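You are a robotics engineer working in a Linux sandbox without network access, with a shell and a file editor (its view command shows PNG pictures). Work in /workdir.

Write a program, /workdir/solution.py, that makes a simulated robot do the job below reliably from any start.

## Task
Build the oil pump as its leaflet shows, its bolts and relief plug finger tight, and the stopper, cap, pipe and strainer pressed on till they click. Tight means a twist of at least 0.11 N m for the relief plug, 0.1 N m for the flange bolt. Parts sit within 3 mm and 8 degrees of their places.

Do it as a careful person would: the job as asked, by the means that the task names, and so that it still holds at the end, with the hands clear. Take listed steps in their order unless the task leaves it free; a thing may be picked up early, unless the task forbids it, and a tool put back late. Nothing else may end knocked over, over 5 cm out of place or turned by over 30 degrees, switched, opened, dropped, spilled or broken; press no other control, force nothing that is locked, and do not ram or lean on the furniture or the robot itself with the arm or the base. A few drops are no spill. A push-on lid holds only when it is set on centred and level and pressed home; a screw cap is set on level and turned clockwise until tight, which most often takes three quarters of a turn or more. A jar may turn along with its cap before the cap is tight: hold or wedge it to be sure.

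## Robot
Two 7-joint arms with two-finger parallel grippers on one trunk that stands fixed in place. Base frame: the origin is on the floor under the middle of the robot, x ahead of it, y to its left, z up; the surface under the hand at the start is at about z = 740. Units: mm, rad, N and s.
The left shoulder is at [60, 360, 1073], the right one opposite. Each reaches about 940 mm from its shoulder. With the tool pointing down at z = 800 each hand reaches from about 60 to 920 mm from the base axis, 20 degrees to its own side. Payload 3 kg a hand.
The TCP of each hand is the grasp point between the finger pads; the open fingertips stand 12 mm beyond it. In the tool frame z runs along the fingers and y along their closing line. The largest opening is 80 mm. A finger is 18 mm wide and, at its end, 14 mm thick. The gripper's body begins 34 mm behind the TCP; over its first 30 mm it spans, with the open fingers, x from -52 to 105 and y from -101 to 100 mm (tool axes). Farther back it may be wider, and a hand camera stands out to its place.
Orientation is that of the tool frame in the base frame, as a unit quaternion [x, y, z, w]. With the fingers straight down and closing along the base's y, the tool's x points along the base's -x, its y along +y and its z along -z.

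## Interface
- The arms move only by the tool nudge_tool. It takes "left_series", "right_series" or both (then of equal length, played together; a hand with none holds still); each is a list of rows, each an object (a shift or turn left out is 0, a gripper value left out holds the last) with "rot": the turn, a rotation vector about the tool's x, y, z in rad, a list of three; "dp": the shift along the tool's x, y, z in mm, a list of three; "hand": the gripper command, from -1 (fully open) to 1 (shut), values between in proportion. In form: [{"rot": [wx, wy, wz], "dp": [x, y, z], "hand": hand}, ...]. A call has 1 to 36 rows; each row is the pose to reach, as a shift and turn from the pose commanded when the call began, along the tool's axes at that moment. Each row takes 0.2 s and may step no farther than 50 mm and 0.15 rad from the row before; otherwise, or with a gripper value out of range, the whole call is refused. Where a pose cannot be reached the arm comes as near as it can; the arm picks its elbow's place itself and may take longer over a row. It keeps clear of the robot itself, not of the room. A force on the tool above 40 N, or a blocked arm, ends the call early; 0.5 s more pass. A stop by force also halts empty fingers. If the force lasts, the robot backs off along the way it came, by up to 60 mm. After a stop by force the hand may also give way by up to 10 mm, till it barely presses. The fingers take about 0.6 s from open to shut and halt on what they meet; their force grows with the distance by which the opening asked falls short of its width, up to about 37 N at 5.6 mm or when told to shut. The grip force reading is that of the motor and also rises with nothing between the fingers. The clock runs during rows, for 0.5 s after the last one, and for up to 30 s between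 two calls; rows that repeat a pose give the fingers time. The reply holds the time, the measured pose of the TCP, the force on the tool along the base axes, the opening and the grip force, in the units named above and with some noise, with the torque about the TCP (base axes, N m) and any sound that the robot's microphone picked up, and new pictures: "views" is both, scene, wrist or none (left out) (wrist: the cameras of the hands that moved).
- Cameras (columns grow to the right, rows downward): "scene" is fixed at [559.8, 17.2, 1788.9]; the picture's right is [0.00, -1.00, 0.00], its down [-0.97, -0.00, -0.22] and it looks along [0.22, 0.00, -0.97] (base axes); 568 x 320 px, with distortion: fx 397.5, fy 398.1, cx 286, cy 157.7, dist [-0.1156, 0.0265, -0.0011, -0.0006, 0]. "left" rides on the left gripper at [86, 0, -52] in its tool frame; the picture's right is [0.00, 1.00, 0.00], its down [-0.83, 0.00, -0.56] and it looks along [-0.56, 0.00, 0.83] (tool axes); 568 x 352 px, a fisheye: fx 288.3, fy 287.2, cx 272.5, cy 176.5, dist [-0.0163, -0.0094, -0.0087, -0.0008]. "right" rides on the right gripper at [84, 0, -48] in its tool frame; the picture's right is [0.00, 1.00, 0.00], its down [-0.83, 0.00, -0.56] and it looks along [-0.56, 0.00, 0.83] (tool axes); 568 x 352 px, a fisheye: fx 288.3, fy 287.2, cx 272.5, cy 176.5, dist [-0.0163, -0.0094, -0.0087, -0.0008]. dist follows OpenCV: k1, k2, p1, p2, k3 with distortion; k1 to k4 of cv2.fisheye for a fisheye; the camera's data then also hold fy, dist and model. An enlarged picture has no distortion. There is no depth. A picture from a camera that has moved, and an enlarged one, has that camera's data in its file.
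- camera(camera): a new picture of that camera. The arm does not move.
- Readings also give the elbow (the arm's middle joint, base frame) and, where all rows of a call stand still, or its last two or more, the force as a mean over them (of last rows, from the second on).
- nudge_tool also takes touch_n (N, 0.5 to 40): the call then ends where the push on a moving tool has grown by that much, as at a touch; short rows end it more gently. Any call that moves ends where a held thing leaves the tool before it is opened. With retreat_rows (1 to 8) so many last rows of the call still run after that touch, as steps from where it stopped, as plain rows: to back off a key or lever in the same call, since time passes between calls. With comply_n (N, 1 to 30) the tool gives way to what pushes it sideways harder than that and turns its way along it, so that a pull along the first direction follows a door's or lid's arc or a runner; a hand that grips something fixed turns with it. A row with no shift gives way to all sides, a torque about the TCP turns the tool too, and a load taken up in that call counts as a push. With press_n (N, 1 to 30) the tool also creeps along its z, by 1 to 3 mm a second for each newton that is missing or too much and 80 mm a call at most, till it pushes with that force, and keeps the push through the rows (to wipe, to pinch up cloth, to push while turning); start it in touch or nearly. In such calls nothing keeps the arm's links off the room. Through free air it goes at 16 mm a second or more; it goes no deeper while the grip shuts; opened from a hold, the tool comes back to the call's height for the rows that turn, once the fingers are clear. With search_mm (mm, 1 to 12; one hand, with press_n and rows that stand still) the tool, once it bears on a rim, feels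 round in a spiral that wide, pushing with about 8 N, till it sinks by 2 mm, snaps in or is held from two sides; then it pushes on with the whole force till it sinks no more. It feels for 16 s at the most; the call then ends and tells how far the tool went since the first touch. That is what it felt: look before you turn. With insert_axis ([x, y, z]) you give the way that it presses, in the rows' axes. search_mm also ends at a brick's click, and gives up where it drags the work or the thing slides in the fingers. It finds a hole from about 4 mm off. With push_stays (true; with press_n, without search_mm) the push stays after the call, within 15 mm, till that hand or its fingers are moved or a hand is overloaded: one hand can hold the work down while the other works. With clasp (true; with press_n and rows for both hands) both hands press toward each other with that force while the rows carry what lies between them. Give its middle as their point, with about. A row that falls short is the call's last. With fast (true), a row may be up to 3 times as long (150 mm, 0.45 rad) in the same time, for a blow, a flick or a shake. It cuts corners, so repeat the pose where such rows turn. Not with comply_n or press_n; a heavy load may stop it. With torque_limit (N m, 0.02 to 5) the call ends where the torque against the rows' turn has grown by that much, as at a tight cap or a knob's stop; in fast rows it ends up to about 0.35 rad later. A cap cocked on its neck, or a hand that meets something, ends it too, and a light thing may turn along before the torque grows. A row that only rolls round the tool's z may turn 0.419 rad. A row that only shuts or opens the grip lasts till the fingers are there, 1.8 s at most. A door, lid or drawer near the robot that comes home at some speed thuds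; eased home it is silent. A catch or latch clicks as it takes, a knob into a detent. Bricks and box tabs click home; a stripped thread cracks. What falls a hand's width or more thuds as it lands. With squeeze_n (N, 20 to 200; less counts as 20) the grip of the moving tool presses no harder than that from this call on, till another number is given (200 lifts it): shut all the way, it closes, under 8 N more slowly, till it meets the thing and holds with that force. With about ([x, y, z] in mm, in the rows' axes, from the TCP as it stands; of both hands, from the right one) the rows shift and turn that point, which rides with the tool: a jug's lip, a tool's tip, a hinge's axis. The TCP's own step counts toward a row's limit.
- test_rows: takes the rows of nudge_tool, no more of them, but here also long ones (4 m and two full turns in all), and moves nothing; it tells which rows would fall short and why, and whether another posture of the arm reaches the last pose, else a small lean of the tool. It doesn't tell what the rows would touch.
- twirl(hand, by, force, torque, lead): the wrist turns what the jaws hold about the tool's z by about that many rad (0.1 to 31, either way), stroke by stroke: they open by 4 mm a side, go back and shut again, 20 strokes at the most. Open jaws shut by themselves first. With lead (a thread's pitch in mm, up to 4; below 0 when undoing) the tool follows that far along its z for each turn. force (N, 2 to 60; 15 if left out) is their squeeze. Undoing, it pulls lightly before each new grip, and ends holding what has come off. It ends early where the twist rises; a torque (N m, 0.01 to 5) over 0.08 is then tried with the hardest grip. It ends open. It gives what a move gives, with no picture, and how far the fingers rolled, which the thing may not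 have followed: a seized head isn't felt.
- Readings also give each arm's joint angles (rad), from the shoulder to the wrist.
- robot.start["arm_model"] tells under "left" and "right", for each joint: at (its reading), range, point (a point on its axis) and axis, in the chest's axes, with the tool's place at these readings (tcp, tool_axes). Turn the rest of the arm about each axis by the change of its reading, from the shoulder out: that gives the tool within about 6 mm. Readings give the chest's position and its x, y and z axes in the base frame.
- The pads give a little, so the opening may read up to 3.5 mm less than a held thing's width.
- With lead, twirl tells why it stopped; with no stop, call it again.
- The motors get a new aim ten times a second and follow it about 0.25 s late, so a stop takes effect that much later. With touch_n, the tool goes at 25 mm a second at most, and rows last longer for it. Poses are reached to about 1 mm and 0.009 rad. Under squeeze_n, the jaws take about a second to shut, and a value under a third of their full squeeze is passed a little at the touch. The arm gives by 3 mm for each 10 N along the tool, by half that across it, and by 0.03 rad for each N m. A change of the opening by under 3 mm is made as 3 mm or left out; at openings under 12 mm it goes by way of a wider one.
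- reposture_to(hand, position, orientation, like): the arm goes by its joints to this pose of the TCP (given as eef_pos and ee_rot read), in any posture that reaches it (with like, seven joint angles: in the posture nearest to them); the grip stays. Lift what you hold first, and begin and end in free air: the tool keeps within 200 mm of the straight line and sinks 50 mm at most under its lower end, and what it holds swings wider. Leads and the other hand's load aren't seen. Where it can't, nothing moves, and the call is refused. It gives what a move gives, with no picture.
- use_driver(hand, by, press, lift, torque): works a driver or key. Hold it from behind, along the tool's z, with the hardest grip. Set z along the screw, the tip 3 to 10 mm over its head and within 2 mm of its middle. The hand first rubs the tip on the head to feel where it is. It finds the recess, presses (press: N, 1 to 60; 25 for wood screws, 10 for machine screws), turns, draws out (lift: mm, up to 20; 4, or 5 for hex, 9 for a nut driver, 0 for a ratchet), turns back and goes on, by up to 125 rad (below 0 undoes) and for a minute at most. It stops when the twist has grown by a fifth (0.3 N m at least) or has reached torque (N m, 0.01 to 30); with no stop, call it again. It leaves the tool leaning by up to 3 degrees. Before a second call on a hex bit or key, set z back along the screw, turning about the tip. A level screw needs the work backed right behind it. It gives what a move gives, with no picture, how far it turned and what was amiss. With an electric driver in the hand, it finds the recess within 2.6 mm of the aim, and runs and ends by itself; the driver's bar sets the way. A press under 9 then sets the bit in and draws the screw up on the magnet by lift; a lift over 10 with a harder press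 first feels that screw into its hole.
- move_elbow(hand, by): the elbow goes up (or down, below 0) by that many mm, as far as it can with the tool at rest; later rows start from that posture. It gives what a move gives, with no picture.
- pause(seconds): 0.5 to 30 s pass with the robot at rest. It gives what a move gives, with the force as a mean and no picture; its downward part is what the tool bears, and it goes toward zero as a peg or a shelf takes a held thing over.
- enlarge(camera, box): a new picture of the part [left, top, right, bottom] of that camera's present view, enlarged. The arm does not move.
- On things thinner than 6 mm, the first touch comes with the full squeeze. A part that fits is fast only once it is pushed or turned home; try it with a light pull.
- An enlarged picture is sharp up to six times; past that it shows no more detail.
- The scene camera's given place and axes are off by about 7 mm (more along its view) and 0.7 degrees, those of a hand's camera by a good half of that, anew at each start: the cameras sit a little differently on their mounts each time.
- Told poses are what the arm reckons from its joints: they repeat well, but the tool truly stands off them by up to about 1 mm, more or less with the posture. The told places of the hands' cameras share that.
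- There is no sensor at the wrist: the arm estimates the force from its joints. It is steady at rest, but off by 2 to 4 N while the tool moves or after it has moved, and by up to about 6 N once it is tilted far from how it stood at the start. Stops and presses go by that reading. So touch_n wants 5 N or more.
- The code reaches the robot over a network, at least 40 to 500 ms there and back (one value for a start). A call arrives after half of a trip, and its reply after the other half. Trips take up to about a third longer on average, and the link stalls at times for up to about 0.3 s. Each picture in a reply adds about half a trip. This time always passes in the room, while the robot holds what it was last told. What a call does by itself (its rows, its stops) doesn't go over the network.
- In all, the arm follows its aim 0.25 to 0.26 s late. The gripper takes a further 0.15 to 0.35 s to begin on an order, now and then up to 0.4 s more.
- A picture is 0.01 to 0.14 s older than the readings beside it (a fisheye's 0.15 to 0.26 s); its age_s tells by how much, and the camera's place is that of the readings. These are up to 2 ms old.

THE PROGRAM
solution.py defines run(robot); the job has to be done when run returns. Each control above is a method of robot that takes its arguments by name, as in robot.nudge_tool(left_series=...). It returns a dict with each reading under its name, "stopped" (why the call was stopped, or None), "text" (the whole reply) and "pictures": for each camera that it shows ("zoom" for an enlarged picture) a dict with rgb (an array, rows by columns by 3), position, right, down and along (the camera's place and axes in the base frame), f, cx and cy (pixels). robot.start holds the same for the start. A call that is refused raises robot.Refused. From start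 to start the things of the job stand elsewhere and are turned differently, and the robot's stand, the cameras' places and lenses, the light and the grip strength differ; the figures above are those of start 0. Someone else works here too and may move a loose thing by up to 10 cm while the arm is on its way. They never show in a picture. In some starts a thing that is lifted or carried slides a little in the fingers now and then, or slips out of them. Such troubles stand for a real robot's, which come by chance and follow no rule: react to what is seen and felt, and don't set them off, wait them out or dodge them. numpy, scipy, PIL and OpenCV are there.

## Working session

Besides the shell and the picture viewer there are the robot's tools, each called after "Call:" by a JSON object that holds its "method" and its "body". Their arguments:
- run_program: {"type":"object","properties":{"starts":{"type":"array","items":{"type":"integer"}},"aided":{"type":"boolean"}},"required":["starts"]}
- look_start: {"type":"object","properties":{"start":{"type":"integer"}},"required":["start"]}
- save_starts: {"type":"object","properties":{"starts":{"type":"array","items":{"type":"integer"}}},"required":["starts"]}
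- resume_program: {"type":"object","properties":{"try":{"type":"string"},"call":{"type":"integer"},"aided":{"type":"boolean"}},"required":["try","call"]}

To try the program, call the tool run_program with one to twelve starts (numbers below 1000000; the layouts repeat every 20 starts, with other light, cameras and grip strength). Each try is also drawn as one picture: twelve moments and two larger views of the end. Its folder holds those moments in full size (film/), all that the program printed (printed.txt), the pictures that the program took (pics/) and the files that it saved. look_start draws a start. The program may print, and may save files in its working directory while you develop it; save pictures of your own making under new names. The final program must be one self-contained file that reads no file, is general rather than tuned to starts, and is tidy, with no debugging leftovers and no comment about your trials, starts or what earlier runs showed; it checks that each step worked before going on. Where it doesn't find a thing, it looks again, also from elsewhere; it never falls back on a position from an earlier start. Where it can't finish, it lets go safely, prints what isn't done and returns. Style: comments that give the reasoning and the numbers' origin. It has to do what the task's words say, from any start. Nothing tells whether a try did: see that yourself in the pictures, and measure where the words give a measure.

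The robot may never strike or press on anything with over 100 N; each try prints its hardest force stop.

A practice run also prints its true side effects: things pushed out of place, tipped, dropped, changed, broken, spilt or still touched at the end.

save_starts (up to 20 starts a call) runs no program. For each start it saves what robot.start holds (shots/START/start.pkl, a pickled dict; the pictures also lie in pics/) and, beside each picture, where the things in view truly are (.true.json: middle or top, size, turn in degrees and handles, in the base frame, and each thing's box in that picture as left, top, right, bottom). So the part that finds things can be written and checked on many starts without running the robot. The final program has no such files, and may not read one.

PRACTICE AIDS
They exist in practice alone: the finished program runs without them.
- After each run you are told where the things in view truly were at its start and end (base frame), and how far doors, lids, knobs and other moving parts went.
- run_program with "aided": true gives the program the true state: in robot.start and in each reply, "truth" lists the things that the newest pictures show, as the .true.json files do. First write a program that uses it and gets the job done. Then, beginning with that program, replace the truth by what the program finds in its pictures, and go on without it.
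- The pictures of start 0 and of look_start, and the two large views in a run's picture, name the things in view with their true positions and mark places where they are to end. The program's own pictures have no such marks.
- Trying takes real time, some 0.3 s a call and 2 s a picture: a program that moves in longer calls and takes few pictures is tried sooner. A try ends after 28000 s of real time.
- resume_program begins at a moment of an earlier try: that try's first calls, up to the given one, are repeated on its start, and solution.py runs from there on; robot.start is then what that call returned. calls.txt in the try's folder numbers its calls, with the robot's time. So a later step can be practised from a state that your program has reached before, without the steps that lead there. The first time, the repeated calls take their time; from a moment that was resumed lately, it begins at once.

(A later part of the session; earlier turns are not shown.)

```bash
cd /workdir; ls; ls dev dev/src; wc -l dev/src/*.py dev/dbg.py; cat dev/r_21.py; cat dev/build.sh
```

```text
dev
m0.png
m1.png
pics
runs
shots
solution.py
start0
dev:
ba.py
base0.py
build.sh
cal5.pkl
dbg.py
ed.py
ev.sh
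geo.py
mock.py
mont.py
ov.py
pics.py
r_21.py
r_all.py
sol.py
src
src_old
t1.py
t10.py
t11.py
t12.py
t13.py
t14.py
t15.py
t16.py
t2.py
t3.py
t4.py
t5.py
t6.py
t7.py
t8.py
t9.py
tx.py
x_collect.py
x_data.py
x_lib.py
x_mech.py
x_run.py

dev/src:
a_head.py
b_shapes.py
c_vision.py
d_arm.py
e_calib.py
f_kit.py
g_bench.py
h_job.py
  100 dev/src/a_head.py
  172 dev/src/b_shapes.py
  192 dev/src/c_vision.py
  177 dev/src/d_arm.py
   61 dev/src/e_calib.py
  135 dev/src/f_kit.py
  257 dev/src/g_bench.py
  499 dev/src/h_job.py
   87 dev/dbg.py
 1680 total
def run(robot):
    n = start_no()
    bolt = {46: 10, 48: 10, 49: 10, 50: 11, 51: 12, 52: 9}.get(n)
    if bolt:
        return dev_run(robot, skip=[k for k in (9, 10, 11, 12) if k != bolt], go_on=True)
    def hook(job):
        Job.tighten = lambda self, part: None
        rng = np.random.default_rng(n)
        inject(job, [p.name for p in job.parts if rng.random() < 0.6], n)
    dev_run(robot, skip=[k for k in (9, 10, 11, 12) if k != 9 + n % 4], hook=hook, go_on=True)
#!/bin/bash
# usage: build.sh [extra dev files]
cd /workdir; cat dev/src/*.py dev/dbg.py "$@" > solution.py; cat dev/src/*.py dev/dbg.py > dev/sol.py; python3 -c "import ast;ast.parse(open('solution.py').read())"
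```

```bash
cd /workdir; cat dev/dbg.py; cat dev/r_all.py
```

```text
# ---- development only
import pickle, time, os, traceback
np.set_printoptions(precision=1, suppress=True, linewidth=200)
_out = open("out.txt", "w") if os.path.exists("solution.py") and os.getcwd() != "/workdir" else None
_calls = [0]; _t0 = time.time(); _spy = [None]
def DEBUG(*a):
    print(f"[{_calls[0]} {time.time()-_t0:.0f}s]", *[round(float(x), 2) if isinstance(x, (float, np.floating)) else x for x in a], file=_out, flush=True)
def TAIL(arm):
    t = arm.reply["text"].split("chest axes")[1].partition("\n")[2].strip()
    return re.sub(r"stops so far.*|; the commanded pose.*|\(\w+ hand\)", "", t).replace("\n", " ").strip()[:300]
def TRUTH(arm, part, pose):
    w = part.name.replace("flange ", "").replace("relief ", "").split()[0]
    c = arm.frame.of(part.middle(pose))
    ts = [t for t in (_spy[0].truth() if _spy[0] else []) if w in t["name"] and not (w == "plug" and "plunger" in t["name"])]
    if not ts: return ""
    t = min(ts, key=lambda t: np.linalg.norm(t["centre"] - c))
    return f"T{np.array(t['centre']) - c} {t['tilt']} {t['yaw']}"
class Spy:
    def __init__(self, robot):
        self.r = robot; self.start = robot.start; self.Refused = robot.Refused; self.log = open("texts.txt", "w")
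        self.last = None; _spy[0] = self
    def truth(self):
        t = self.last
        return (t.get("things", []) if isinstance(t, dict) else t) or []
    def __getattr__(self, name):
        def call(**k):
            r = getattr(self.r, name)(**k); _calls[0] += 1
            if name in ("camera", "enlarge"): self.last = r.get("truth", self.last)
            self.log.write(f"=== {_calls[0]} {name} { {a: (len(b) if a.endswith('series') else b) for a, b in k.items()} }\n{r['text']}\n"); self.log.flush()
            return r
        return call
def _enc(v): return ("Pose", v.at, v.axes) if isinstance(v, Pose) else v
def _dec(v): return Pose(*v[1:]) if isinstance(v, tuple) and len(v) == 3 and isinstance(v[0], str) else v
def save_state(name, job):
    arms = [{k: _enc(v) for k, v in a.__dict__.items() if k not in ("robot", "reply")} for a in job.arms]
    pickle.dump((_calls[0], arms, [(_enc(p.pose), p.entered, _enc(p.home)) for p in job.parts], job.fixtures), open(f"state_{name}.pkl", "wb"))
    DEBUG("state", name)
def load_state(robot, path):
    job = Job.__new__(Job); job.parts = kit(); job.holding = None; job.arms = []
    _calls[0], arms, parts, job.fixtures = pickle.load(open(path, "rb"))
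    for d in arms:
        a = Arm.__new__(Arm); a.__dict__.update({k: _dec(v) for k, v in d.items()}); a.robot = robot; a.settled = False
        if robot: a.read(robot.start)
        job.arms.append(a)
    for p, (pose, entered, *home) in zip(job.parts, parts): p.pose, p.entered, p.home = _dec(pose), entered, _dec(home[0] if home else pose)
    return job
def start_no():
    return int(re.search(r"start(\d+)", os.getcwd()).group(1))
def inject(job, names, seed):
    """drops the named parts once, on the move, somewhere along their first carry"""
    rng = np.random.default_rng(seed); todo = set(names); send = Arm.send; carry = Job.carry; armed = [None]
    def my_carry(self, *a):
        n = self.holding[0].name
        if n in todo: todo.discard(n); armed[0] = n
        return carry(self, *a)
    def my_send(self, rows, **o):
        if armed[0] and job.holding and job.holding[1].arm is self and len(rows) > 6:
            k = int(rng.integers(2, len(rows) - 2)); n = armed[0]; armed[0] = None; total = len(rows)
            rows = [dict(r, **(grip_order(min(80, self.gap + 9)) if i >= k else {})) for i, r in enumerate(rows[:k + 3])]
            send(self, rows, **o)
            DEBUG("INJECT", n, k, total, self.at)
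            send(self, [dict(dp=(UP * 25 @ self.tool.axes).tolist())]); send(self, [grip_order(0)] * 2)
            return dict(self.reply, stopped="injected")
        return send(self, rows, **o)
    Arm.send = my_send; Job.carry = my_carry
def dev_run(robot, resume=None, first=0, last=19, skip=(), hook=None, go_on=False):
    robot = Spy(robot)
    job = load_state(robot, resume) if resume else Job(robot)
    try:
        if not resume:
            job.survey(); job.arms[0].settled = False; job.arms[0].settle(); save_state("0", job)
        if hook: hook(job)
        for k, part in enumerate(job.parts):
            if first <= k < last and k not in skip:
                try:
                    job.mount(part)
                except Exception as e:
                    DEBUG("FAILED", part.name, traceback.format_exc()[-700:]); print("FAILED", part.name, e)
                    if not go_on or k in (0, 1, 2, 3, 7, 8): break
                    job.clear_hands()
                job.arms[0].settled = False; job.arms[0].settle(); save_state(str(k + 1), job)
        DEBUG("END")
    except Exception as e:
        DEBUG("FAILED", traceback.format_exc()[-900:]); print("FAILED", e)
    job.clear_hands()
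def run(robot): dev_run(robot)
```

```bash
cd /workdir; cat dev/src/a_head.py dev/src/b_shapes.py
```

```text
"""Builds the gear oil pump in the leaflet's order.

All lengths are in mm, angles in degrees, forces in N.  The kit's dimensions
were measured on enlarged pictures; where things stand is always taken from
the hand cameras, which are first calibrated on the pump body.
"""
import re
from contextlib import suppress
from dataclasses import dataclass, field, replace
from functools import lru_cache
from itertools import product

import cv2
import numpy as np
from scipy.ndimage import maximum_filter1d
from scipy.optimize import least_squares
from scipy.spatial import ConvexHull
from scipy.spatial.transform import Rotation

UP = np.array([0.0, 0.0, 1.0])


class Trouble(Exception):
    """A step went wrong; the message says how.  If a part has gone astray, near is where it last was."""

    def __init__(self, message, near=None):
        super().__init__(message)
        self.near = near


def vec(*values):
    return np.array(values, float)


def unit(v):
    return v / np.maximum(np.linalg.norm(v, axis=-1, keepdims=True), 1e-9)


def about_z(deg):
    c, s = np.cos(np.radians(deg)), np.sin(np.radians(deg))
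    return np.array([[c, -s, 0], [s, c, 0], [0, 0, 1]])


def about_y(deg):
    c, s = np.cos(np.radians(deg)), np.sin(np.radians(deg))
    return np.array([[c, 0, s], [0, 1, 0], [-s, 0, c]])


def heading(deg):
    return about_z(deg)[:, 0]


def apart(a, b):
    """The level distance between two points."""
    return np.hypot(a[0] - b[0], a[1] - b[1])


def wrap(deg, period=360.0):
    return (deg + period / 2) % period - period / 2


@dataclass
class Pose:
    """Where a thing is: the middle of its top, and its axes."""
    at: np.ndarray
    axes: np.ndarray = field(default_factory=lambda: np.eye(3))

    def of(self, points):
        return np.asarray(points, float) @ self.axes.T + self.at

    def local(self, points):
        return (np.asarray(points, float) - self.at) @ self.axes

    def carry(self, inner):
        """A pose given in this one's frame, in the outer frame."""
        return Pose(self.of(inner.at), self.axes @ inner.axes)

    def seen_from(self, frame):
        return Pose(frame.local(self.at), frame.axes.T @ self.axes)

    def shifted(self, way):
        return Pose(self.at + way, self.axes)

    def moved(self, step):
        """Shifted by step[:3] and turned by step[3:] (rad) in base axes."""
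        return Pose(self.at + step[:3], Rotation.from_rotvec(step[3:]).as_matrix() @ self.axes)

    @property
    def yaw(self):
        return np.degrees(np.arctan2(self.axes[1, 0], self.axes[0, 0]))

    @property
    def lean(self):
        return np.degrees(np.arccos(np.clip(self.axes[2, 2], -1, 1)))

    @property
    def leans_to(self):
        return np.degrees(np.arctan2(self.axes[1, 2], self.axes[0, 2]))


# ------------------------------------------------------------------ shapes
# A shape is a set of edge points with their directions, in a frame whose
# origin is the middle of the thing's top.

def ring(radius, z, centre=(0, 0)):
    a = np.linspace(0, 2 * np.pi, int(np.clip(5 * radius, 24, 60)), endpoint=False)
    c, s = np.cos(a), np.sin(a)
    return np.column_stack([centre[0] + radius * c, centre[1] + radius * s, z + 0 * a, -s, c, 0 * a])


def line(a, b, spacing=1.5):
    a, b = np.asarray(a, float), np.asarray(b, float)
    n = max(1, int(np.linalg.norm(b - a) / spacing))
    share = (np.arange(n)[:, None] + 0.5) / n
    return np.hstack([a + share * (b - a), np.tile(unit(b - a), (n, 1))])


def loop(corners, z, spacing=1.5):
    pts = [(x, y, z) for x, y in corners]
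    return np.vstack([line(a, b, spacing) for a, b in zip(pts, pts[1:] + pts[:1])])


def toothed(count, half_tooth):
    """Outline with one tooth towards -y; half_tooth is (radius, half width), root first."""
    tooth = [(-w, -r) for r, w in half_tooth] + [(w, -r) for r, w in half_tooth[::-1]]
    return np.vstack([np.array(tooth) @ about_z(360 * k / count)[:2, :2].T for k in range(count)])


def hexagon(across_flats):
    """Flats towards +y and -y."""
    a = np.radians(np.arange(0, 360, 60))
    return across_flats / np.sqrt(3) * np.column_stack([np.cos(a), np.sin(a)])


class Turned:
    """A round part: (radius, z) corners from the top down.  It may have a bore (rim radius, radius), a socket
    underneath (radius), a prism (outline, top z, bottom z) and a crown's outline; two_way if its ends are alike."""

    def __init__(self, profile, colour, bore=None, socket=None, prism=None, period=None, crown=None, two_way=False):
        self.profile, self.two_way = np.array(profile, float), two_way
        self.colour, self.bore, self.prism, self.period = colour, bore, prism, period
        self.length = -self.profile[-1, 1]
        corners = list(profile)
        edges = [ring(r, z) for r, z in profile if not (prism and prism[2] <= z <= prism[1] + 1)]
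        if crown is not None:
            edges.append(loop(crown, 0))
        if socket:
            edges.append(ring(socket, -self.length))
        if bore:
            edges += [ring(bore[0], 0), ring(bore[1], bore[1] - bore[0])]
        if prism:
            outline, top, bottom = prism
            reach = np.linalg.norm(outline, axis=1)
            corners += [(reach.max(), top), (reach.max(), bottom)]
            edges += [loop(outline, top), loop(outline, bottom, 3)]
            edges += [line((*p, top), (*p, bottom), 4) for p in outline[reach > reach.max() - 0.1]]
            rim = loop(outline, 0, 0.2)
            self.rim = np.arctan2(rim[:, 1], rim[:, 0]), np.hypot(rim[:, 0], rim[:, 1])
        self.corners = np.array(corners, float)
        self.radius = self.corners[:, 0].max()
        self.fixed = np.vstack(edges)
        depths = np.arange(0.5, self.length, 3)
        radii = np.interp(depths, -self.profile[:, 1], self.profile[:, 0])
        flank = [ring(r, -d)[::2, :3] for r, d in zip(radii, depths)]
        self.skin = np.vstack([self.fixed[:, :3], *flank, (0, 0, -self.length)])
        girth = np.maximum(radii, reach.mean() * (top > -depths) * (-depths > bottom)) if prism else radii
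        self.balance = np.average(-depths, weights=girth ** 2)
        # Points within the material, where the pictures should show its colour.
        self.core = np.vstack([ring((r + (bore[1] if bore else 0)) / 2, -d)[::3, :3] for r, d in zip(radii, depths)])

    def leans(self):
        """The other angles at which it can rest on a flat: sides of its hull that are under its weight."""
        points = np.vstack([self.corners, self.corners * (-1, 1)])
        hull, found = ConvexHull(points), [] if self.two_way or self.length > 40 else [180]
        for ends, (nx, nz, _) in zip(hull.simplices, hull.equations):
            along = (points[ends] - (0, self.balance)) @ (-nz, nx)
            if nx > 0.1 and np.ptp(along) > 6 and along.min() < 4 and along.max() > -4:
                found.append(np.degrees(np.arctan2(nx, -nz)))
        return found

    def holds(self, p):
        """Whether points lie more than 0.15 mm inside the material."""
        r, z = np.hypot(p[..., 0], p[..., 1]) + 0.15, p[..., 2]
        inside = (r < np.interp(-z, -self.profile[:, 1], self.profile[:, 0])) & (z < -0.15) & (z > 0.15 - self.length)
        if self.prism:
            rim = np.interp(np.arctan2(p[..., 1], p[..., 0]), *self.rim, period=2 * np.pi)
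            inside |= (r < rim) & (z < self.prism[1] - 0.15) & (z > self.prism[2] + 0.15)
        if self.bore:
            inside &= r - 0.3 > np.maximum(self.bore[1], self.bore[0] + z)
        return inside

    def edges(self, eye):
        """The corners and the flanks' outlines that can be seen from eye."""
        found = [self.fixed]
        for (r, z0), (r1, z1) in zip(self.profile, self.profile[1:]):
            if r == r1 and z0 - z1 > 2 and np.hypot(*eye[:2]) > r:
                side = np.arccos(r / np.hypot(*eye[:2]))
                for a in np.arctan2(eye[1], eye[0]) + vec(-side, side):
                    x, y = r * np.cos(a), r * np.sin(a)
                    found.append(line((x, y, z0), (x, y, z1), max(0.8, (z0 - z1) / 20)))
        e = np.vstack(found)
        sight = e[:, None, :3] + unit(eye - e[:, :3])[:, None] * np.geomspace(0.5, 70, 22)[:, None]
        return e[~self.holds(sight).any(1)]


class Plate:
    """The body's top, the gasket or the cover: one outline, different holes."""
    radius, two_way = 66, True
    _quarter = [(33, 59.5), (38, 57), (41.4, 51.5), (51.4, 4)]
    _half = _quarter + [(x, -y) for x, y in _quarter[::-1]]
    outline = _half + [(-x, y) for x, y in _half[::-1]]

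    def __init__(self, colour, length, holes, period=180, face_z=0.0, hole_drop=0.0, lobes=0.0, raised=()):
        self.colour, self.length, self.period = colour, length, period
        edges = [loop(self.outline, face_z, 3), *raised] + [ring(r, face_z - hole_drop, c) for c, r in holes]
        for y in (-GEAR_OFFSET, GEAR_OFFSET) if lobes else ():
            lobe = ring(lobes, face_z, (0, y))
            edges.append(lobe[lobe[:, 1] * y > 0])
        self.fixed = np.vstack(edges)
        self.core = np.array([(x, y, face_z) for x in (-35, -28, 28, 35) for y in (-36, -28, -20, 20, 28, 36)], float)
        underside = [loop(share * np.array(self.outline), -length, 8)[:, :3] for share in (1, 0.75, 0.5, 0.25)]
        self.skin = np.vstack([self.fixed[:, :3], *underside])

    def leans(self):
        return []

    def edges(self, eye):
        return self.fixed


# The pump's frame: origin in the middle of the body's top, y from the relief
# tower towards the long gear, x towards the outlet.
GEAR_OFFSET = 18
BOLT_HOLES = [(-30, 48), (30, -48), (30, 48), (-30, -48)]     # crosswise, as a flange is tightened
DOWEL_HOLES = [(0, -51), (0, 51)]
OUTLET, INLET, TOWER = (38, 0), (-38, 0), (0, -96)
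TABLE_Z = 740                                                 # given with the job
MAT, RAILS, BASE, TRAY, TOWER_TOP = -50, -42, -40, -36, 20.5    # levels in the pump's frame


def plate_holes(bolt, dowel, port=None):
    return ([(c, bolt) for c in BOLT_HOLES] + [(c, dowel) for c in DOWEL_HOLES]
            + [(c, port) for c in (OUTLET, INLET) if port])


GEAR_TEETH = toothed(9, [(12.6, 1.7), (17.8, 2.3), (21.4, 0.8)])
BOSS = [(12 * np.cos(a), 12 * np.sin(a) + np.sign(np.sin(a)) * GEAR_OFFSET)
        for a in np.radians(np.r_[0.1:180:22.47, 180.1:360:22.47])]
BODY = Plate("pale", 40, plate_holes(4.2, 4.1, 7.95), hole_drop=0.5, lobes=22.7)
TOWER_SHAPE = Turned([(13.4, 0), (14, -0.6), (14, -14)], "pale", bore=(8.4, 7.2))
GASKET = Plate("cyan", 2, plate_holes(4.7, 4.3, 7.9), lobes=22)
COVER = Plate("pale", 26, plate_holes(4.5, 4.2), period=360, face_z=-14,
              raised=[loop(BOSS, 0), ring(6.3, 0, (0, GEAR_OFFSET)), ring(5.9, -11, OUTLET), ring(7.9, -11, INLET)])
LONG_GEAR = Turned([(5, 0), (6, -1), (6, -91), (5, -92)], "pale", prism=(GEAR_TEETH, -60, -82), period=40)
SHORT_GEAR = Turned([(5, 0), (6, -1), (6, -51), (5, -52)], "pale", prism=(GEAR_TEETH, -20, -42), period=40)
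DOWEL = Turned([(3, 0), (4, -1), (4, -20), (3, -21)], "dark", two_way=True)
PLUNGER = Turned([(5.9, 0), (7, -1.1), (7, -21), (6, -22)], "yellow", two_way=True)
SPRING = Turned([(5.6, 0), (6.1, -0.7), (6.1, -22.3), (5.6, -23)], "green", bore=(4.4, 4.2), two_way=True)
PLUG = Turned([(8.8, 0), (8.8, -11), (11.5, -12), (11.5, -14), (7, -14.1), (7, -20)], "yellow",
              prism=(hexagon(19), -0.6, -11), period=60, crown=hexagon(17.8))
BOLT = Turned([(5.9, 0), (5.9, -8.8), (8.5, -9.4), (8.5, -11), (4, -11.1), (4, -36)], "yellow",
              prism=(hexagon(13), -0.6, -8.8), period=60, crown=hexagon(11.8))
STOPPER = Turned([(7.9, 0), (9, -1.1), (9, -12), (5.8, -12.1), (5.8, -19)], "red")
COLLAR = Turned([(10.4, 0), (11, -0.6), (11, -10)], "yellow", bore=(7.2, 6.2), socket=6.2, two_way=True)
SPROCKET = Turned([(18, 0), (18, -11)], "dark", bore=(7.1, 6.2), socket=6.2,
                  prism=(toothed(18, [(18.2, 1.8), (21.7, 0.7)]), 0, -11), period=20, two_way=True)
CAP = Turned([(9, 0), (10, -1), (10, -14)], "yellow", socket=6.2)
PIPE = Turned([(7, 0), (8, -1.1), (8, -56), (10.3, -56.1), (10.3, -59.5), (8, -59.6), (8, -68)],
              "pale", bore=(5.5, 5.4))
STRAINER = Turned([(21.1, 0), (22.2, -0.9), (22.2, -10.3), (21.7, -11), (11, -11.1), (11, -23.8)], "pale", socket=8.2)
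```

```bash
cd /workdir; cat dev/src/c_vision.py dev/src/d_arm.py dev/src/e_calib.py
```

```text
# ------------------------------------------------------------------ vision

def ramp(value, low, high):
    return np.clip((value - low) / (high - low), 0, 1)


def colour_share(rgb, colour):
    """How well pixels (0 to 255) pass for one of the kit's colours, 0 to 1."""
    hue, sat, val = np.moveaxis(cv2.cvtColor(np.float32(rgb) / 255, cv2.COLOR_RGB2HSV), -1, 0)
    if colour == "pale":
        return ramp(sat, 0.38, 0.25) * ramp(val, 0.15, 0.3)
    if colour == "dark":
        return ramp(val, 0.55, 0.3) * ramp(sat * val, 0.1, 0.06)
    middle, width = {"red": (0, 18), "yellow": (46, 20), "green": (135, 30), "cyan": (190, 18)}[colour]
    least = 0.36 if colour == "green" else 0.18        # the mat is green too, but duller than the spring
    return ramp(abs(wrap(hue - middle)), width + 10, width) * ramp(sat, least, least + 0.14)


class View:
    """One picture, placed in a frame; fix corrects the told camera (shift, then turn, in its own axes)."""

    def __init__(self, picture, fix, frame):
        self.picture = picture
        u, _, vt = np.linalg.svd(np.column_stack([picture[k] for k in ("right", "down", "along")]))
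        self.told = Pose(np.array(picture["position"], float), u @ vt).seen_from(frame)
        self.rgb = np.float32(picture["rgb"])
        self.soft = cv2.GaussianBlur(self.rgb, (0, 0), 0.8)
        self.correct(fix)

    def correct(self, fix):
        self.camera = self.told.carry(Pose(np.zeros(3)).moved(fix))
        return self

    def pixels(self, points):
        return lens(self.picture, self.camera.local(points))

    def shows(self, px, margin=1):
        return ((px > margin) & (px < np.array(self.rgb.shape[1::-1]) - 1 - margin)).all(-1)

    def sample(self, px, image=None):
        px = np.float32(px)
        return cv2.remap(self.soft if image is None else image, px[..., 0], px[..., 1],
                         cv2.INTER_LINEAR, borderMode=cv2.BORDER_REPLICATE)

    def per_mm(self, point):
        return self.picture["f"] / np.linalg.norm(point - self.camera.at)

    def layers(self, corner, size, z, colour):
        """The picture laid onto a level square, one pixel a mm, rows along x: edge directions
        (as doubled angles, so that light on dark counts like dark on light) and the colour's share."""
        x, y = np.meshgrid(corner[0] + np.arange(size), corner[1] + np.arange(size), indexing="ij")
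        px = self.pixels(np.stack([x, y, np.full(x.shape, z)], -1))
        blur = 0.35 * self.per_mm(vec(x.mean(), y.mean(), z))
        plan = self.sample(px, cv2.GaussianBlur(self.rgb, (0, 0), blur))
        gx, gy = np.gradient(plan, axis=(0, 1))
        xx, yy, xy = (cv2.GaussianBlur(g.sum(2), (0, 0), 0.7) for g in (gx * gx, gy * gy, gx * gy))
        strength = xx + yy + 150            # slopes under 12 grey levels a mm count for little
        layers = np.dstack([(xx - yy) / strength, 2 * xy / strength, colour_share(plan, colour)])
        return np.float32(layers * self.shows(px)[..., None])

    def seek_edges(self, edges, reach):
        """Looks across each edge point for the nearest strong change of colour.
        Gives where it lies, the direction of the search and whether there is one."""
        px = self.pixels(edges[:, :3])
        if not len(px):
            return px, px, np.zeros(0, bool)
        along = unit(self.pixels(edges[:, :3] + 0.1 * edges[:, 3:]) - px)
        across = along[:, ::-1] * (-1, 1)
        steps = np.arange(-reach - 1, reach + 1.1, 0.5)
        track = px[:, None] + steps[:, None] * across[:, None]
        strips = [self.sample(track + k * along[:, None]) for k in (-1, 0, 1)]
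        mean = sum(strips) / 3
        slope = np.linalg.norm(mean[:, 2:] - mean[:, :-2], axis=2)
        sideways = np.linalg.norm(strips[2] - strips[0], axis=2)[:, 2:-2] / 2
        a, b, c, steps = slope[:, :-2], slope[:, 1:-1], slope[:, 2:], steps[2:-2]
        # An edge is a peak of the slope, above the grain, that runs within 30 degrees of the model's.
        peak = (b >= a) & (b >= c) & (b > 4) & (sideways < 0.6 * b)
        row, k = np.arange(len(px)), np.argmax(peak * b * np.exp(-1.5 * (steps / reach) ** 2), 1)
        a, b, c = a[row, k], b[row, k], c[row, k]
        offset = steps[k] + 0.25 * (a - c) / np.minimum(a - 2 * b + c, -1e-3)
        found = peak[row, k] & self.shows(px, reach)
        return px + (offset * found)[:, None] * across, across, found


def lens(picture, local):
    """Pixels of points in the camera's axes, for a fisheye or an enlarged picture."""
    if picture.get("model") == "fisheye":
        r = np.maximum(np.hypot(local[..., 0], local[..., 1]), 1e-6)
        angle = np.minimum(np.arctan2(r, local[..., 2]), 1.3)
        scale = angle * np.polyval([*picture["dist"][3::-1], 1], angle ** 2) / r
    else:
        scale = 1 / np.maximum(local[..., 2], 1)
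    focal = vec(picture["f"], picture.get("fy", picture["f"]))
    return local[..., :2] * scale[..., None] * focal + (picture["cx"], picture["cy"])


def visible(view, shape, pose, depth):
    """The edges that the shape shows in this pose, down to depth below its top."""
    e = shape.edges(pose.local(view.camera.at))
    e = e[e[:, 2] > -depth - 0.3]
    return np.hstack([pose.of(e[:, :3]), e[:, 3:] @ pose.axes.T])


def scan(view, shape, poses, half, depth=np.inf, count=1):
    """Slides the shape, as it looks in each of the poses, up to half (mm) either way on the level.
    Gives the best places as (score, pose)."""
    eye, middle = view.camera.at, np.round(np.mean([p.at[:2] for p in poses], 0))
    pad = int(max(shape.radius, shape.length * 0.7)) + 16
    layers, scores = {}, []
    for pose in poses:
        edges, core = visible(view, shape, pose, depth), pose.of(shape.core[shape.core[:, 2] > -depth])
        level = 2 * round(np.median(edges[:, 2]) / 2)
        if level not in layers:
            layers[level] = view.layers(middle - half - pad, 2 * (half + pad) + 1, level, shape.colour)

        def flat(p):
            return (eye + (p - eye) * (level - eye[2]) / (p[:, 2:] - eye[2]))[:, :2] - middle + pad

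        def cells(p):
            return tuple(np.clip(np.round(p), 0, 2 * pad).astype(int).T)
        # What lies far off the level would shift against the rest as the shape slides.
        edges, core = edges[abs(edges[:, 2] - level) < 15], core[abs(core[:, 2] - level) < 15]
        at = flat(edges[:, :3])
        dx, dy = unit(flat(edges[:, :3] + 0.1 * edges[:, 3:]) - at).T
        doubled = np.column_stack([dy * dy - dx * dx, -2 * dx * dy, 0 * dx])
        # Every direction weighs about the same, or any long straight edge would pass for a lying pin.
        weight = 1 / (len(at) / 20 + (np.maximum(doubled @ doubled.T, 0) ** 2).sum(1))
        around = (at + 3 * unit(at - at.mean(0)))[ConvexHull(at).vertices]
        stencil = np.zeros((2 * pad + 1, 2 * pad + 1, 3), np.float32)
        np.add.at(stencil, cells(at), doubled * weight[:, None] / weight.sum())
        np.add.at(stencil, cells(flat(core)), vec(0, 0, 0.5 / len(core)))
        np.add.at(stencil, cells(around), vec(0, 0, -0.25 / len(around)))
        scores.append(cv2.matchTemplate(layers[level], stencil, cv2.TM_CCORR))
    best, which = np.max(scores, 0), np.argmax(scores, 0)
    places = []
    for _ in range(count):
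        i, j = np.unravel_index(np.argmax(best), best.shape)
        pose = poses[which[i, j]]
        places.append((best[i, j], pose.shifted((i - half, j - half, 0))))
        cv2.circle(best, (int(j), int(i)), max(12, int(shape.radius)), -1, -1)
    return places


def fit(views, shape, pose, free, depth=np.inf, reaches=(2.0, 1.2, 0.7, 0.4)):
    """Moves the shape onto the edges of the pictures.  free lists the coordinates that may
    change (0 to 2 shifts, 3 to 5 turns); reaches are the search widths in mm.
    Gives the share of the shape's edges that the pictures bear out, and the pose."""
    basis = np.diag([1, 1, 1, *[1 / shape.radius] * 3])[list(free)]
    for reach in reaches:
        pairs = []
        for view in views:
            e = visible(view, shape, pose, depth)
            seen, across, found = view.seek_edges(e, max(1.5, reach * view.per_mm(pose.at)))
            pairs.append((view, pose.local(e[found, :3]), seen[found], across[found]))

        def misses(x):
            now = pose.moved(x @ basis)
            return np.concatenate([((v.pixels(now.of(p)) - seen) * across).sum(1) / v.per_mm(pose.at)
                                   for v, p, seen, across in pairs] + [0.05 * x])
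        pose = pose.moved(least_squares(misses, np.zeros(len(basis)), loss="cauchy", f_scale=reach / 3,
                                        max_nfev=12).x @ basis)
    return support(views, shape, pose, depth), pose


def best(scored):
    """The entry with the highest first member."""
    return max(scored, key=lambda entry: entry[0])


def cheapest(options):
    """The entry with the lowest first member."""
    return min(options, key=lambda entry: entry[0])


def support(views, shape, pose, depth=np.inf):
    """Share of the edges that lie within 0.3 mm (0.7 pixels at least) of one in the pictures."""
    hits, total = 0, 0
    for view in views:
        e = visible(view, shape, pose, depth)
        px, near = view.pixels(e[:, :3]), max(0.7, 0.3 * view.per_mm(pose.at))
        seen, _, found = view.seek_edges(e, near + 1)
        hits += np.sum(found & (np.linalg.norm(seen - px, axis=1) < near))
        total += max(view.shows(px).sum(), 0.7 * len(px))       # some of it may be out of the picture
    return hits / max(total, 1)


def tint(view, shape, pose, depth=np.inf):
    """How much of the shape's inside has its colour in the picture."""
    px = view.pixels(pose.of(shape.core[shape.core[:, 2] > -depth]))
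    return (colour_share(view.sample(px[None]), shape.colour) * view.shows(px)).mean()


# ------------------------------------------------------------------ arms

def attitude(yaw, tilt):
    """Tool axes: fingers down, the camera looking towards yaw, then the fingertips swung
    that way by tilt.  The pads stay vertical, so upright parts can be held at any tilt."""
    return about_z(yaw) @ about_y(-tilt) @ np.diag([-1.0, 1, -1])


def finger_drop(tilt):
    """How far the lowest corner of a finger (12 beyond the TCP, 18 wide) lies under the TCP."""
    return 12 * np.cos(np.radians(tilt)) + 9 * abs(np.sin(np.radians(tilt)))


def grip_order(gap):
    return {} if gap is None else dict(hand=float(np.clip(1 - gap / 40, -1, 1)))


class Arm:
    """One arm with its camera.  It reckons in the base frame at first, and after its calibration in
    the pump's frame as its own joints and camera measure it, which takes out their steady errors."""

    def __init__(self, robot, side):
        self.robot, self.side = robot, side
        self.outward = 1 if side == "left" else -1
        model = robot.start["arm_model"][side]
        shoulder, elbow, wrist, last = np.array(model["point"])[[1, 3, 5, 6]]
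        self.shoulder = shoulder + robot.start["chest position"]
        self.stretch = np.linalg.norm(elbow - shoulder) + np.linalg.norm(wrist - elbow)
        self.wrist_aside = np.linalg.norm(np.cross(wrist - last, model["axis"][6]))
        self.wrist_back = abs((wrist - model["tcp"]) @ model["axis"][6])
        self.frame, self.fix = Pose(np.zeros(3)), np.zeros(6)
        self.clicked, self.settled = False, True
        self.read(robot.start)
        self.wide = robot.start["pictures"][side]
        self.mount = View(self.wide, self.fix, self.frame).told.seen_from(self.tool)

    def rebase(self, frame):
        self.frame, self.shoulder = frame, frame.local(self.frame.of(self.shoulder))
        self.read(self.reply)

    def read(self, reply):
        def get(name):
            return np.array(reply[f"{self.side}_{name}"], float)
        self.tool = Pose(get("eef_pos"), Rotation.from_quat(get("ee_rot")).as_matrix()).seen_from(self.frame)
        self.gap, self.force, axes = float(get("finger_gap")), get("wrist_force") @ self.frame.axes, self.tool.axes
        # The last joint tells which way round the hand has come to its yaw.
        rough = self.bearing(self.at) + self.outward * np.degrees(get("joint angles")[6])
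        self.yaw = rough + wrap(np.degrees(np.arctan2(-axes[0, 1], axes[1, 1])) - rough)
        self.tilt = np.degrees(np.arctan2(axes[:, 2] @ heading(self.yaw), -axes[2, 2]))
        self.clicked |= bool(re.search("heard.*(snap|click)", reply.get("text", "")))
        self.reply = reply
        return reply

    @property
    def at(self):
        return self.tool.at.copy()

    def bearing(self, point):
        return np.degrees(np.arctan2(*(point - self.shoulder)[1::-1]))

    def spare_reach(self, at, yaw, tilt):
        """How far the arm is from being stretched."""
        along = attitude(yaw, tilt)[:, 2]
        v = at - self.wrist_back * along - self.shoulder
        return self.stretch - np.hypot(np.linalg.norm(np.cross(v, along)) - self.wrist_aside, v @ along)

    def reaches(self, at, yaw, tilt, spare):
        """Whether there is that much reach to spare, and 15 degrees of the last joint's range."""
        return -105 < self.outward * (self.bearing(at) - yaw) < 190 and self.spare_reach(at, yaw, tilt) > spare

    def send(self, rows, **options):
        self.settled = False
        return self.read(self.robot.nudge_tool(**{f"{self.side}_series": rows}, **options))

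    def turn_to(self, yaw, tilt):
        return Rotation.from_matrix(self.tool.axes.T @ attitude(yaw, tilt)).as_rotvec()

    def follow(self, stations, gap=None, step=40, **options):
        """Moves through stations (x, y, z, yaw, tilt) at step mm a row.  Gives why it was stopped, or None."""
        path = [np.r_[self.at, self.yaw, self.tilt]]
        for station in stations:
            way = station - path[-1]
            count = int(max(np.linalg.norm(way[:3]) / step, np.hypot(*way[3:]) / 8.2)) + 1     # 0.15 rad a row
            path += list(np.linspace(path[-1], station, count + 1)[1:])
        # Twenty rows to a call keep its turn under half a circle, where a rotation vector is unambiguous.
        for chunk in np.array_split(path[1:], (len(path) + 18) // 20):
            rows = [dict(dp=self.tool.local(p[:3]).tolist(), rot=self.turn_to(*p[3:]).tolist(), **grip_order(gap))
                    for p in chunk]
            first = np.array(rows[0]["rot"])        # longer than planned if the tool stands askew
            lead_in = np.linspace(0, 1, int(np.linalg.norm(first) / 0.149) + 2)[1:-1]
            reply = self.send([dict(rot=(share * first).tolist()) for share in lead_in] + rows, **options)
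            if reply["stopped"] or "out of reach" in reply["text"]:
                break
        return reply["stopped"]

    def move(self, at, yaw=None, tilt=None, **options):
        return self.follow([np.r_[at, self.yaw if yaw is None else yaw, self.tilt if tilt is None else tilt]],
                           **options)

    def go(self, at, yaw=None, tilt=None, **options):
        """A straight move through free air that has to arrive."""
        for _ in range(2):
            stopped = self.move(at, yaw, tilt, **options)
            if not stopped and np.linalg.norm(self.at - at) < 6:
                return
        raise Trouble(f"the {self.side} hand didn't get to {np.round(at)}: {stopped or 'out of reach'}")

    def park(self):
        """Goes up, then aside to where neither the other arm nor its camera's view is hindered."""
        rest = self.frame.local(vec(620, 300 * self.outward, 960))
        if apart(self.at, rest) > 10:
            self.go(vec(*self.at[:2], max(self.at[2], rest[2] - 30)))
            self.go(rest, -self.frame.yaw, 0, gap=80)

    def shift(self, way, count=1, **options):
        """Shifts the tool's aim, whatever load holds the tool itself off it."""
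        return self.send([dict(dp=(share * way @ self.tool.axes).tolist())
                          for share in np.linspace(0, 1, count + 1)[1:]], **options)["stopped"]

    def roll(self, yaw, sink=0.0, **options):
        """Rolls about the tool's own axis, at the 0.419 rad a row that this allows, and sinks along it."""
        turn = np.radians(self.yaw - yaw)
        return self.send([dict(rot=[0, 0, share * turn], dp=[0, 0, share * sink])
                          for share in np.linspace(0, 1, int(abs(turn) / 0.418) + 2)[1:]], **options)["stopped"]

    def trim(self, at, yaw, tilt, tolerance=0.45):
        """Small corrections until the tool stands within the tolerance.  Friction in the joints
        leaves it some 0.3 mm off its aim at random, so only part of each error is taken up."""
        for attempt in range(4):
            miss, turn = at - self.at, self.turn_to(yaw, tilt)
            if np.hypot(*miss[:2]) < tolerance + 0.08 * attempt and abs(miss[2]) < 1 and np.linalg.norm(turn) < 0.01:
                return
            gain = 0.9 if np.linalg.norm(miss) > 1.5 else 0.6
            self.send([dict(dp=(gain * miss @ self.tool.axes).tolist(), rot=(0.6 * turn).tolist())])

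    def grip(self, gap, **options):
        self.send([grip_order(gap)] * 2, **options)

    def push(self, force, down_to):
        """Presses straight down in small steps until there is a click, the force is reached or the TCP is
        down to that height, then takes the load off.  The arm gives outward as well as upward (0.12 mm/N),
        which would cock a pin in its hole, so each step also draws back and takes up any side force."""
        start, idle, outward = self.at, self.force, heading(self.bearing(self.at))
        aim = start
        for _ in range(24):
            load = self.force - idle
            DEBUG("    push", self.at - start, load)
            if self.clicked or load[2] > force or self.at[2] < down_to:
                break
            step = vec(*(0.7 * (start - self.at + 0.15 * load) - 0.45 * outward)[:2], -1.8)
            aim = aim + step
            if self.shift(step):
                return          # stopped by force: the robot gives way by itself
        self.shift(self.at - aim, 2)

    def settle(self):
        """The arm follows its aim 0.25 s late and a picture is up to 0.26 s older than its
        camera's told place, so the half second at the end of a move isn't enough."""
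        if not self.settled:
            self.read(self.robot.pause(seconds=0.5))
        self.settled = True

    def look(self):
        self.settle()
        return View(self.robot.camera(camera=self.side)["pictures"][self.side], self.fix, self.frame)

    def zoom(self, point, half):
        """An enlarged picture of what lies within half (mm) of point."""
        self.settle()
        local = self.tool.carry(self.mount).carry(Pose(np.zeros(3)).moved(self.fix)).local(point)
        size = np.array(self.wide["rgb"].shape[1::-1])
        reach = np.clip(self.wide["f"] * half / np.linalg.norm(local), 30, 170)
        middle = np.clip(lens(self.wide, local), reach, size - reach)
        box = [int(v) for v in (*(middle - reach), *(middle + reach))]
        return View(self.robot.enlarge(camera=self.side, box=box)["pictures"]["zoom"], self.fix, self.frame)


# ------------------------------------------------------------------ calibration

def spot_body(view, rough):
    """Fits the body's top in an enlarged picture, from a rough idea of its pose."""
    guesses = [Pose(rough.at + UP * dz, about_z(rough.yaw + turn)) for dz in range(-38, 39, 2) for turn in (-2, 0, 2)]
    return fit([view], BODY, scan(view, BODY, guesses, 30)[0][1], range(6), reaches=(2.5, 1.5, 1, 0.7))


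def find_body(arm):
    """Searches the table for the body's top.  The camera may sit 15 mm off along its view,
    which makes the top seem that much higher or lower."""
    for x, y in ((650, 100), (650, 250), (600, 0), (480, 200)):
        arm.go(vec(x, y * arm.outward, 1020), 0, 0)
        view = arm.look()
        guesses = [Pose(vec(x + 60, (y - 50) * arm.outward, TABLE_Z + 62 + dz), about_z(yaw))
                   for dz in range(-20, 21, 10) for yaw in range(-90, 90, 5)]
        share, pose = best(fit([view], BODY, p, (0, 1, 2, 5), reaches=(3, 2, 1.5))
                           for _, p in scan(view, BODY, guesses, 220, count=3))
        DEBUG("body", share, pose.at, pose.yaw)
        if share > 0.4 and spot_body(arm.zoom(pose.at, 82), pose)[0] > 0.55:
            return pose
    raise Trouble("the pump body isn't in sight")


def calibrate(arm, rough):
    """Finds the camera's true mounting and the pump's pose together, from pictures of the
    body's top with the hand turned (for the offset across the tool) and tilted (along it)."""
    bearing = arm.bearing(rough.at)
    near = rough.at - heading(bearing) * max(20, apart(rough.at, arm.shoulder) - 780)
    sightings = []
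    for turn, tilt, ahead in ((0, 0, 0), (-75, 0, 0), (0, 25, 0), (0, -15, -30), (75, 0, 0), (150, 0, 0)):
        yaw = bearing - arm.outward * turn
        arm.go(near + heading(bearing) * ahead + UP * (90 + tilt), yaw, tilt)
        view = arm.zoom(rough.at, 82)
        share, seen = spot_body(view, rough)
        DEBUG("  body", turn, tilt, share)
        if share > 0.5:
            edges = visible(view, BODY, seen, np.inf)
            px, across, found = view.seek_edges(edges, 3)
            sightings.append((view, seen.local(edges[found, :3]), px[found], across[found]))
    if len(sightings) < 4:
        raise Trouble(f"the {arm.side} camera doesn't show the pump body clearly")

    def misses(x):
        pump = Pose(x[6:9], about_z(x[9]))
        return np.concatenate([((v.correct(x[:6]).pixels(pump.of(p)) - px) * across).sum(1)
                               for v, p, px, across in sightings])
    x = np.r_[arm.fix, rough.at, rough.yaw]
    for loss in ("soft_l1", "cauchy"):
        result = least_squares(misses, x, loss=loss, x_scale=[1, 1, 1, 0.01, 0.01, 0.01, 1, 1, 1, 1])
        x = result.x
    if np.median(abs(result.fun)) > 1:
        raise Trouble(f"the {arm.side} camera's pictures of the pump body disagree")
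    arm.fix = x[:6]
    # The top is the same both ways round: the relief tower tells the ends apart.
    view = arm.look()
    ends = [Pose(x[6:9], about_z(wrap(x[9] + turn))) for turn in (0, 180)]
    arm.rebase(max(ends, key=lambda end: support([view], TOWER_SHAPE, Pose(end.of((*TOWER, TOWER_TOP))))))
    DEBUG("calib", arm.side, arm.fix[:3], np.degrees(arm.fix[3:]), arm.frame.at, arm.frame.yaw, len(sightings), np.median(abs(result.fun)))
```

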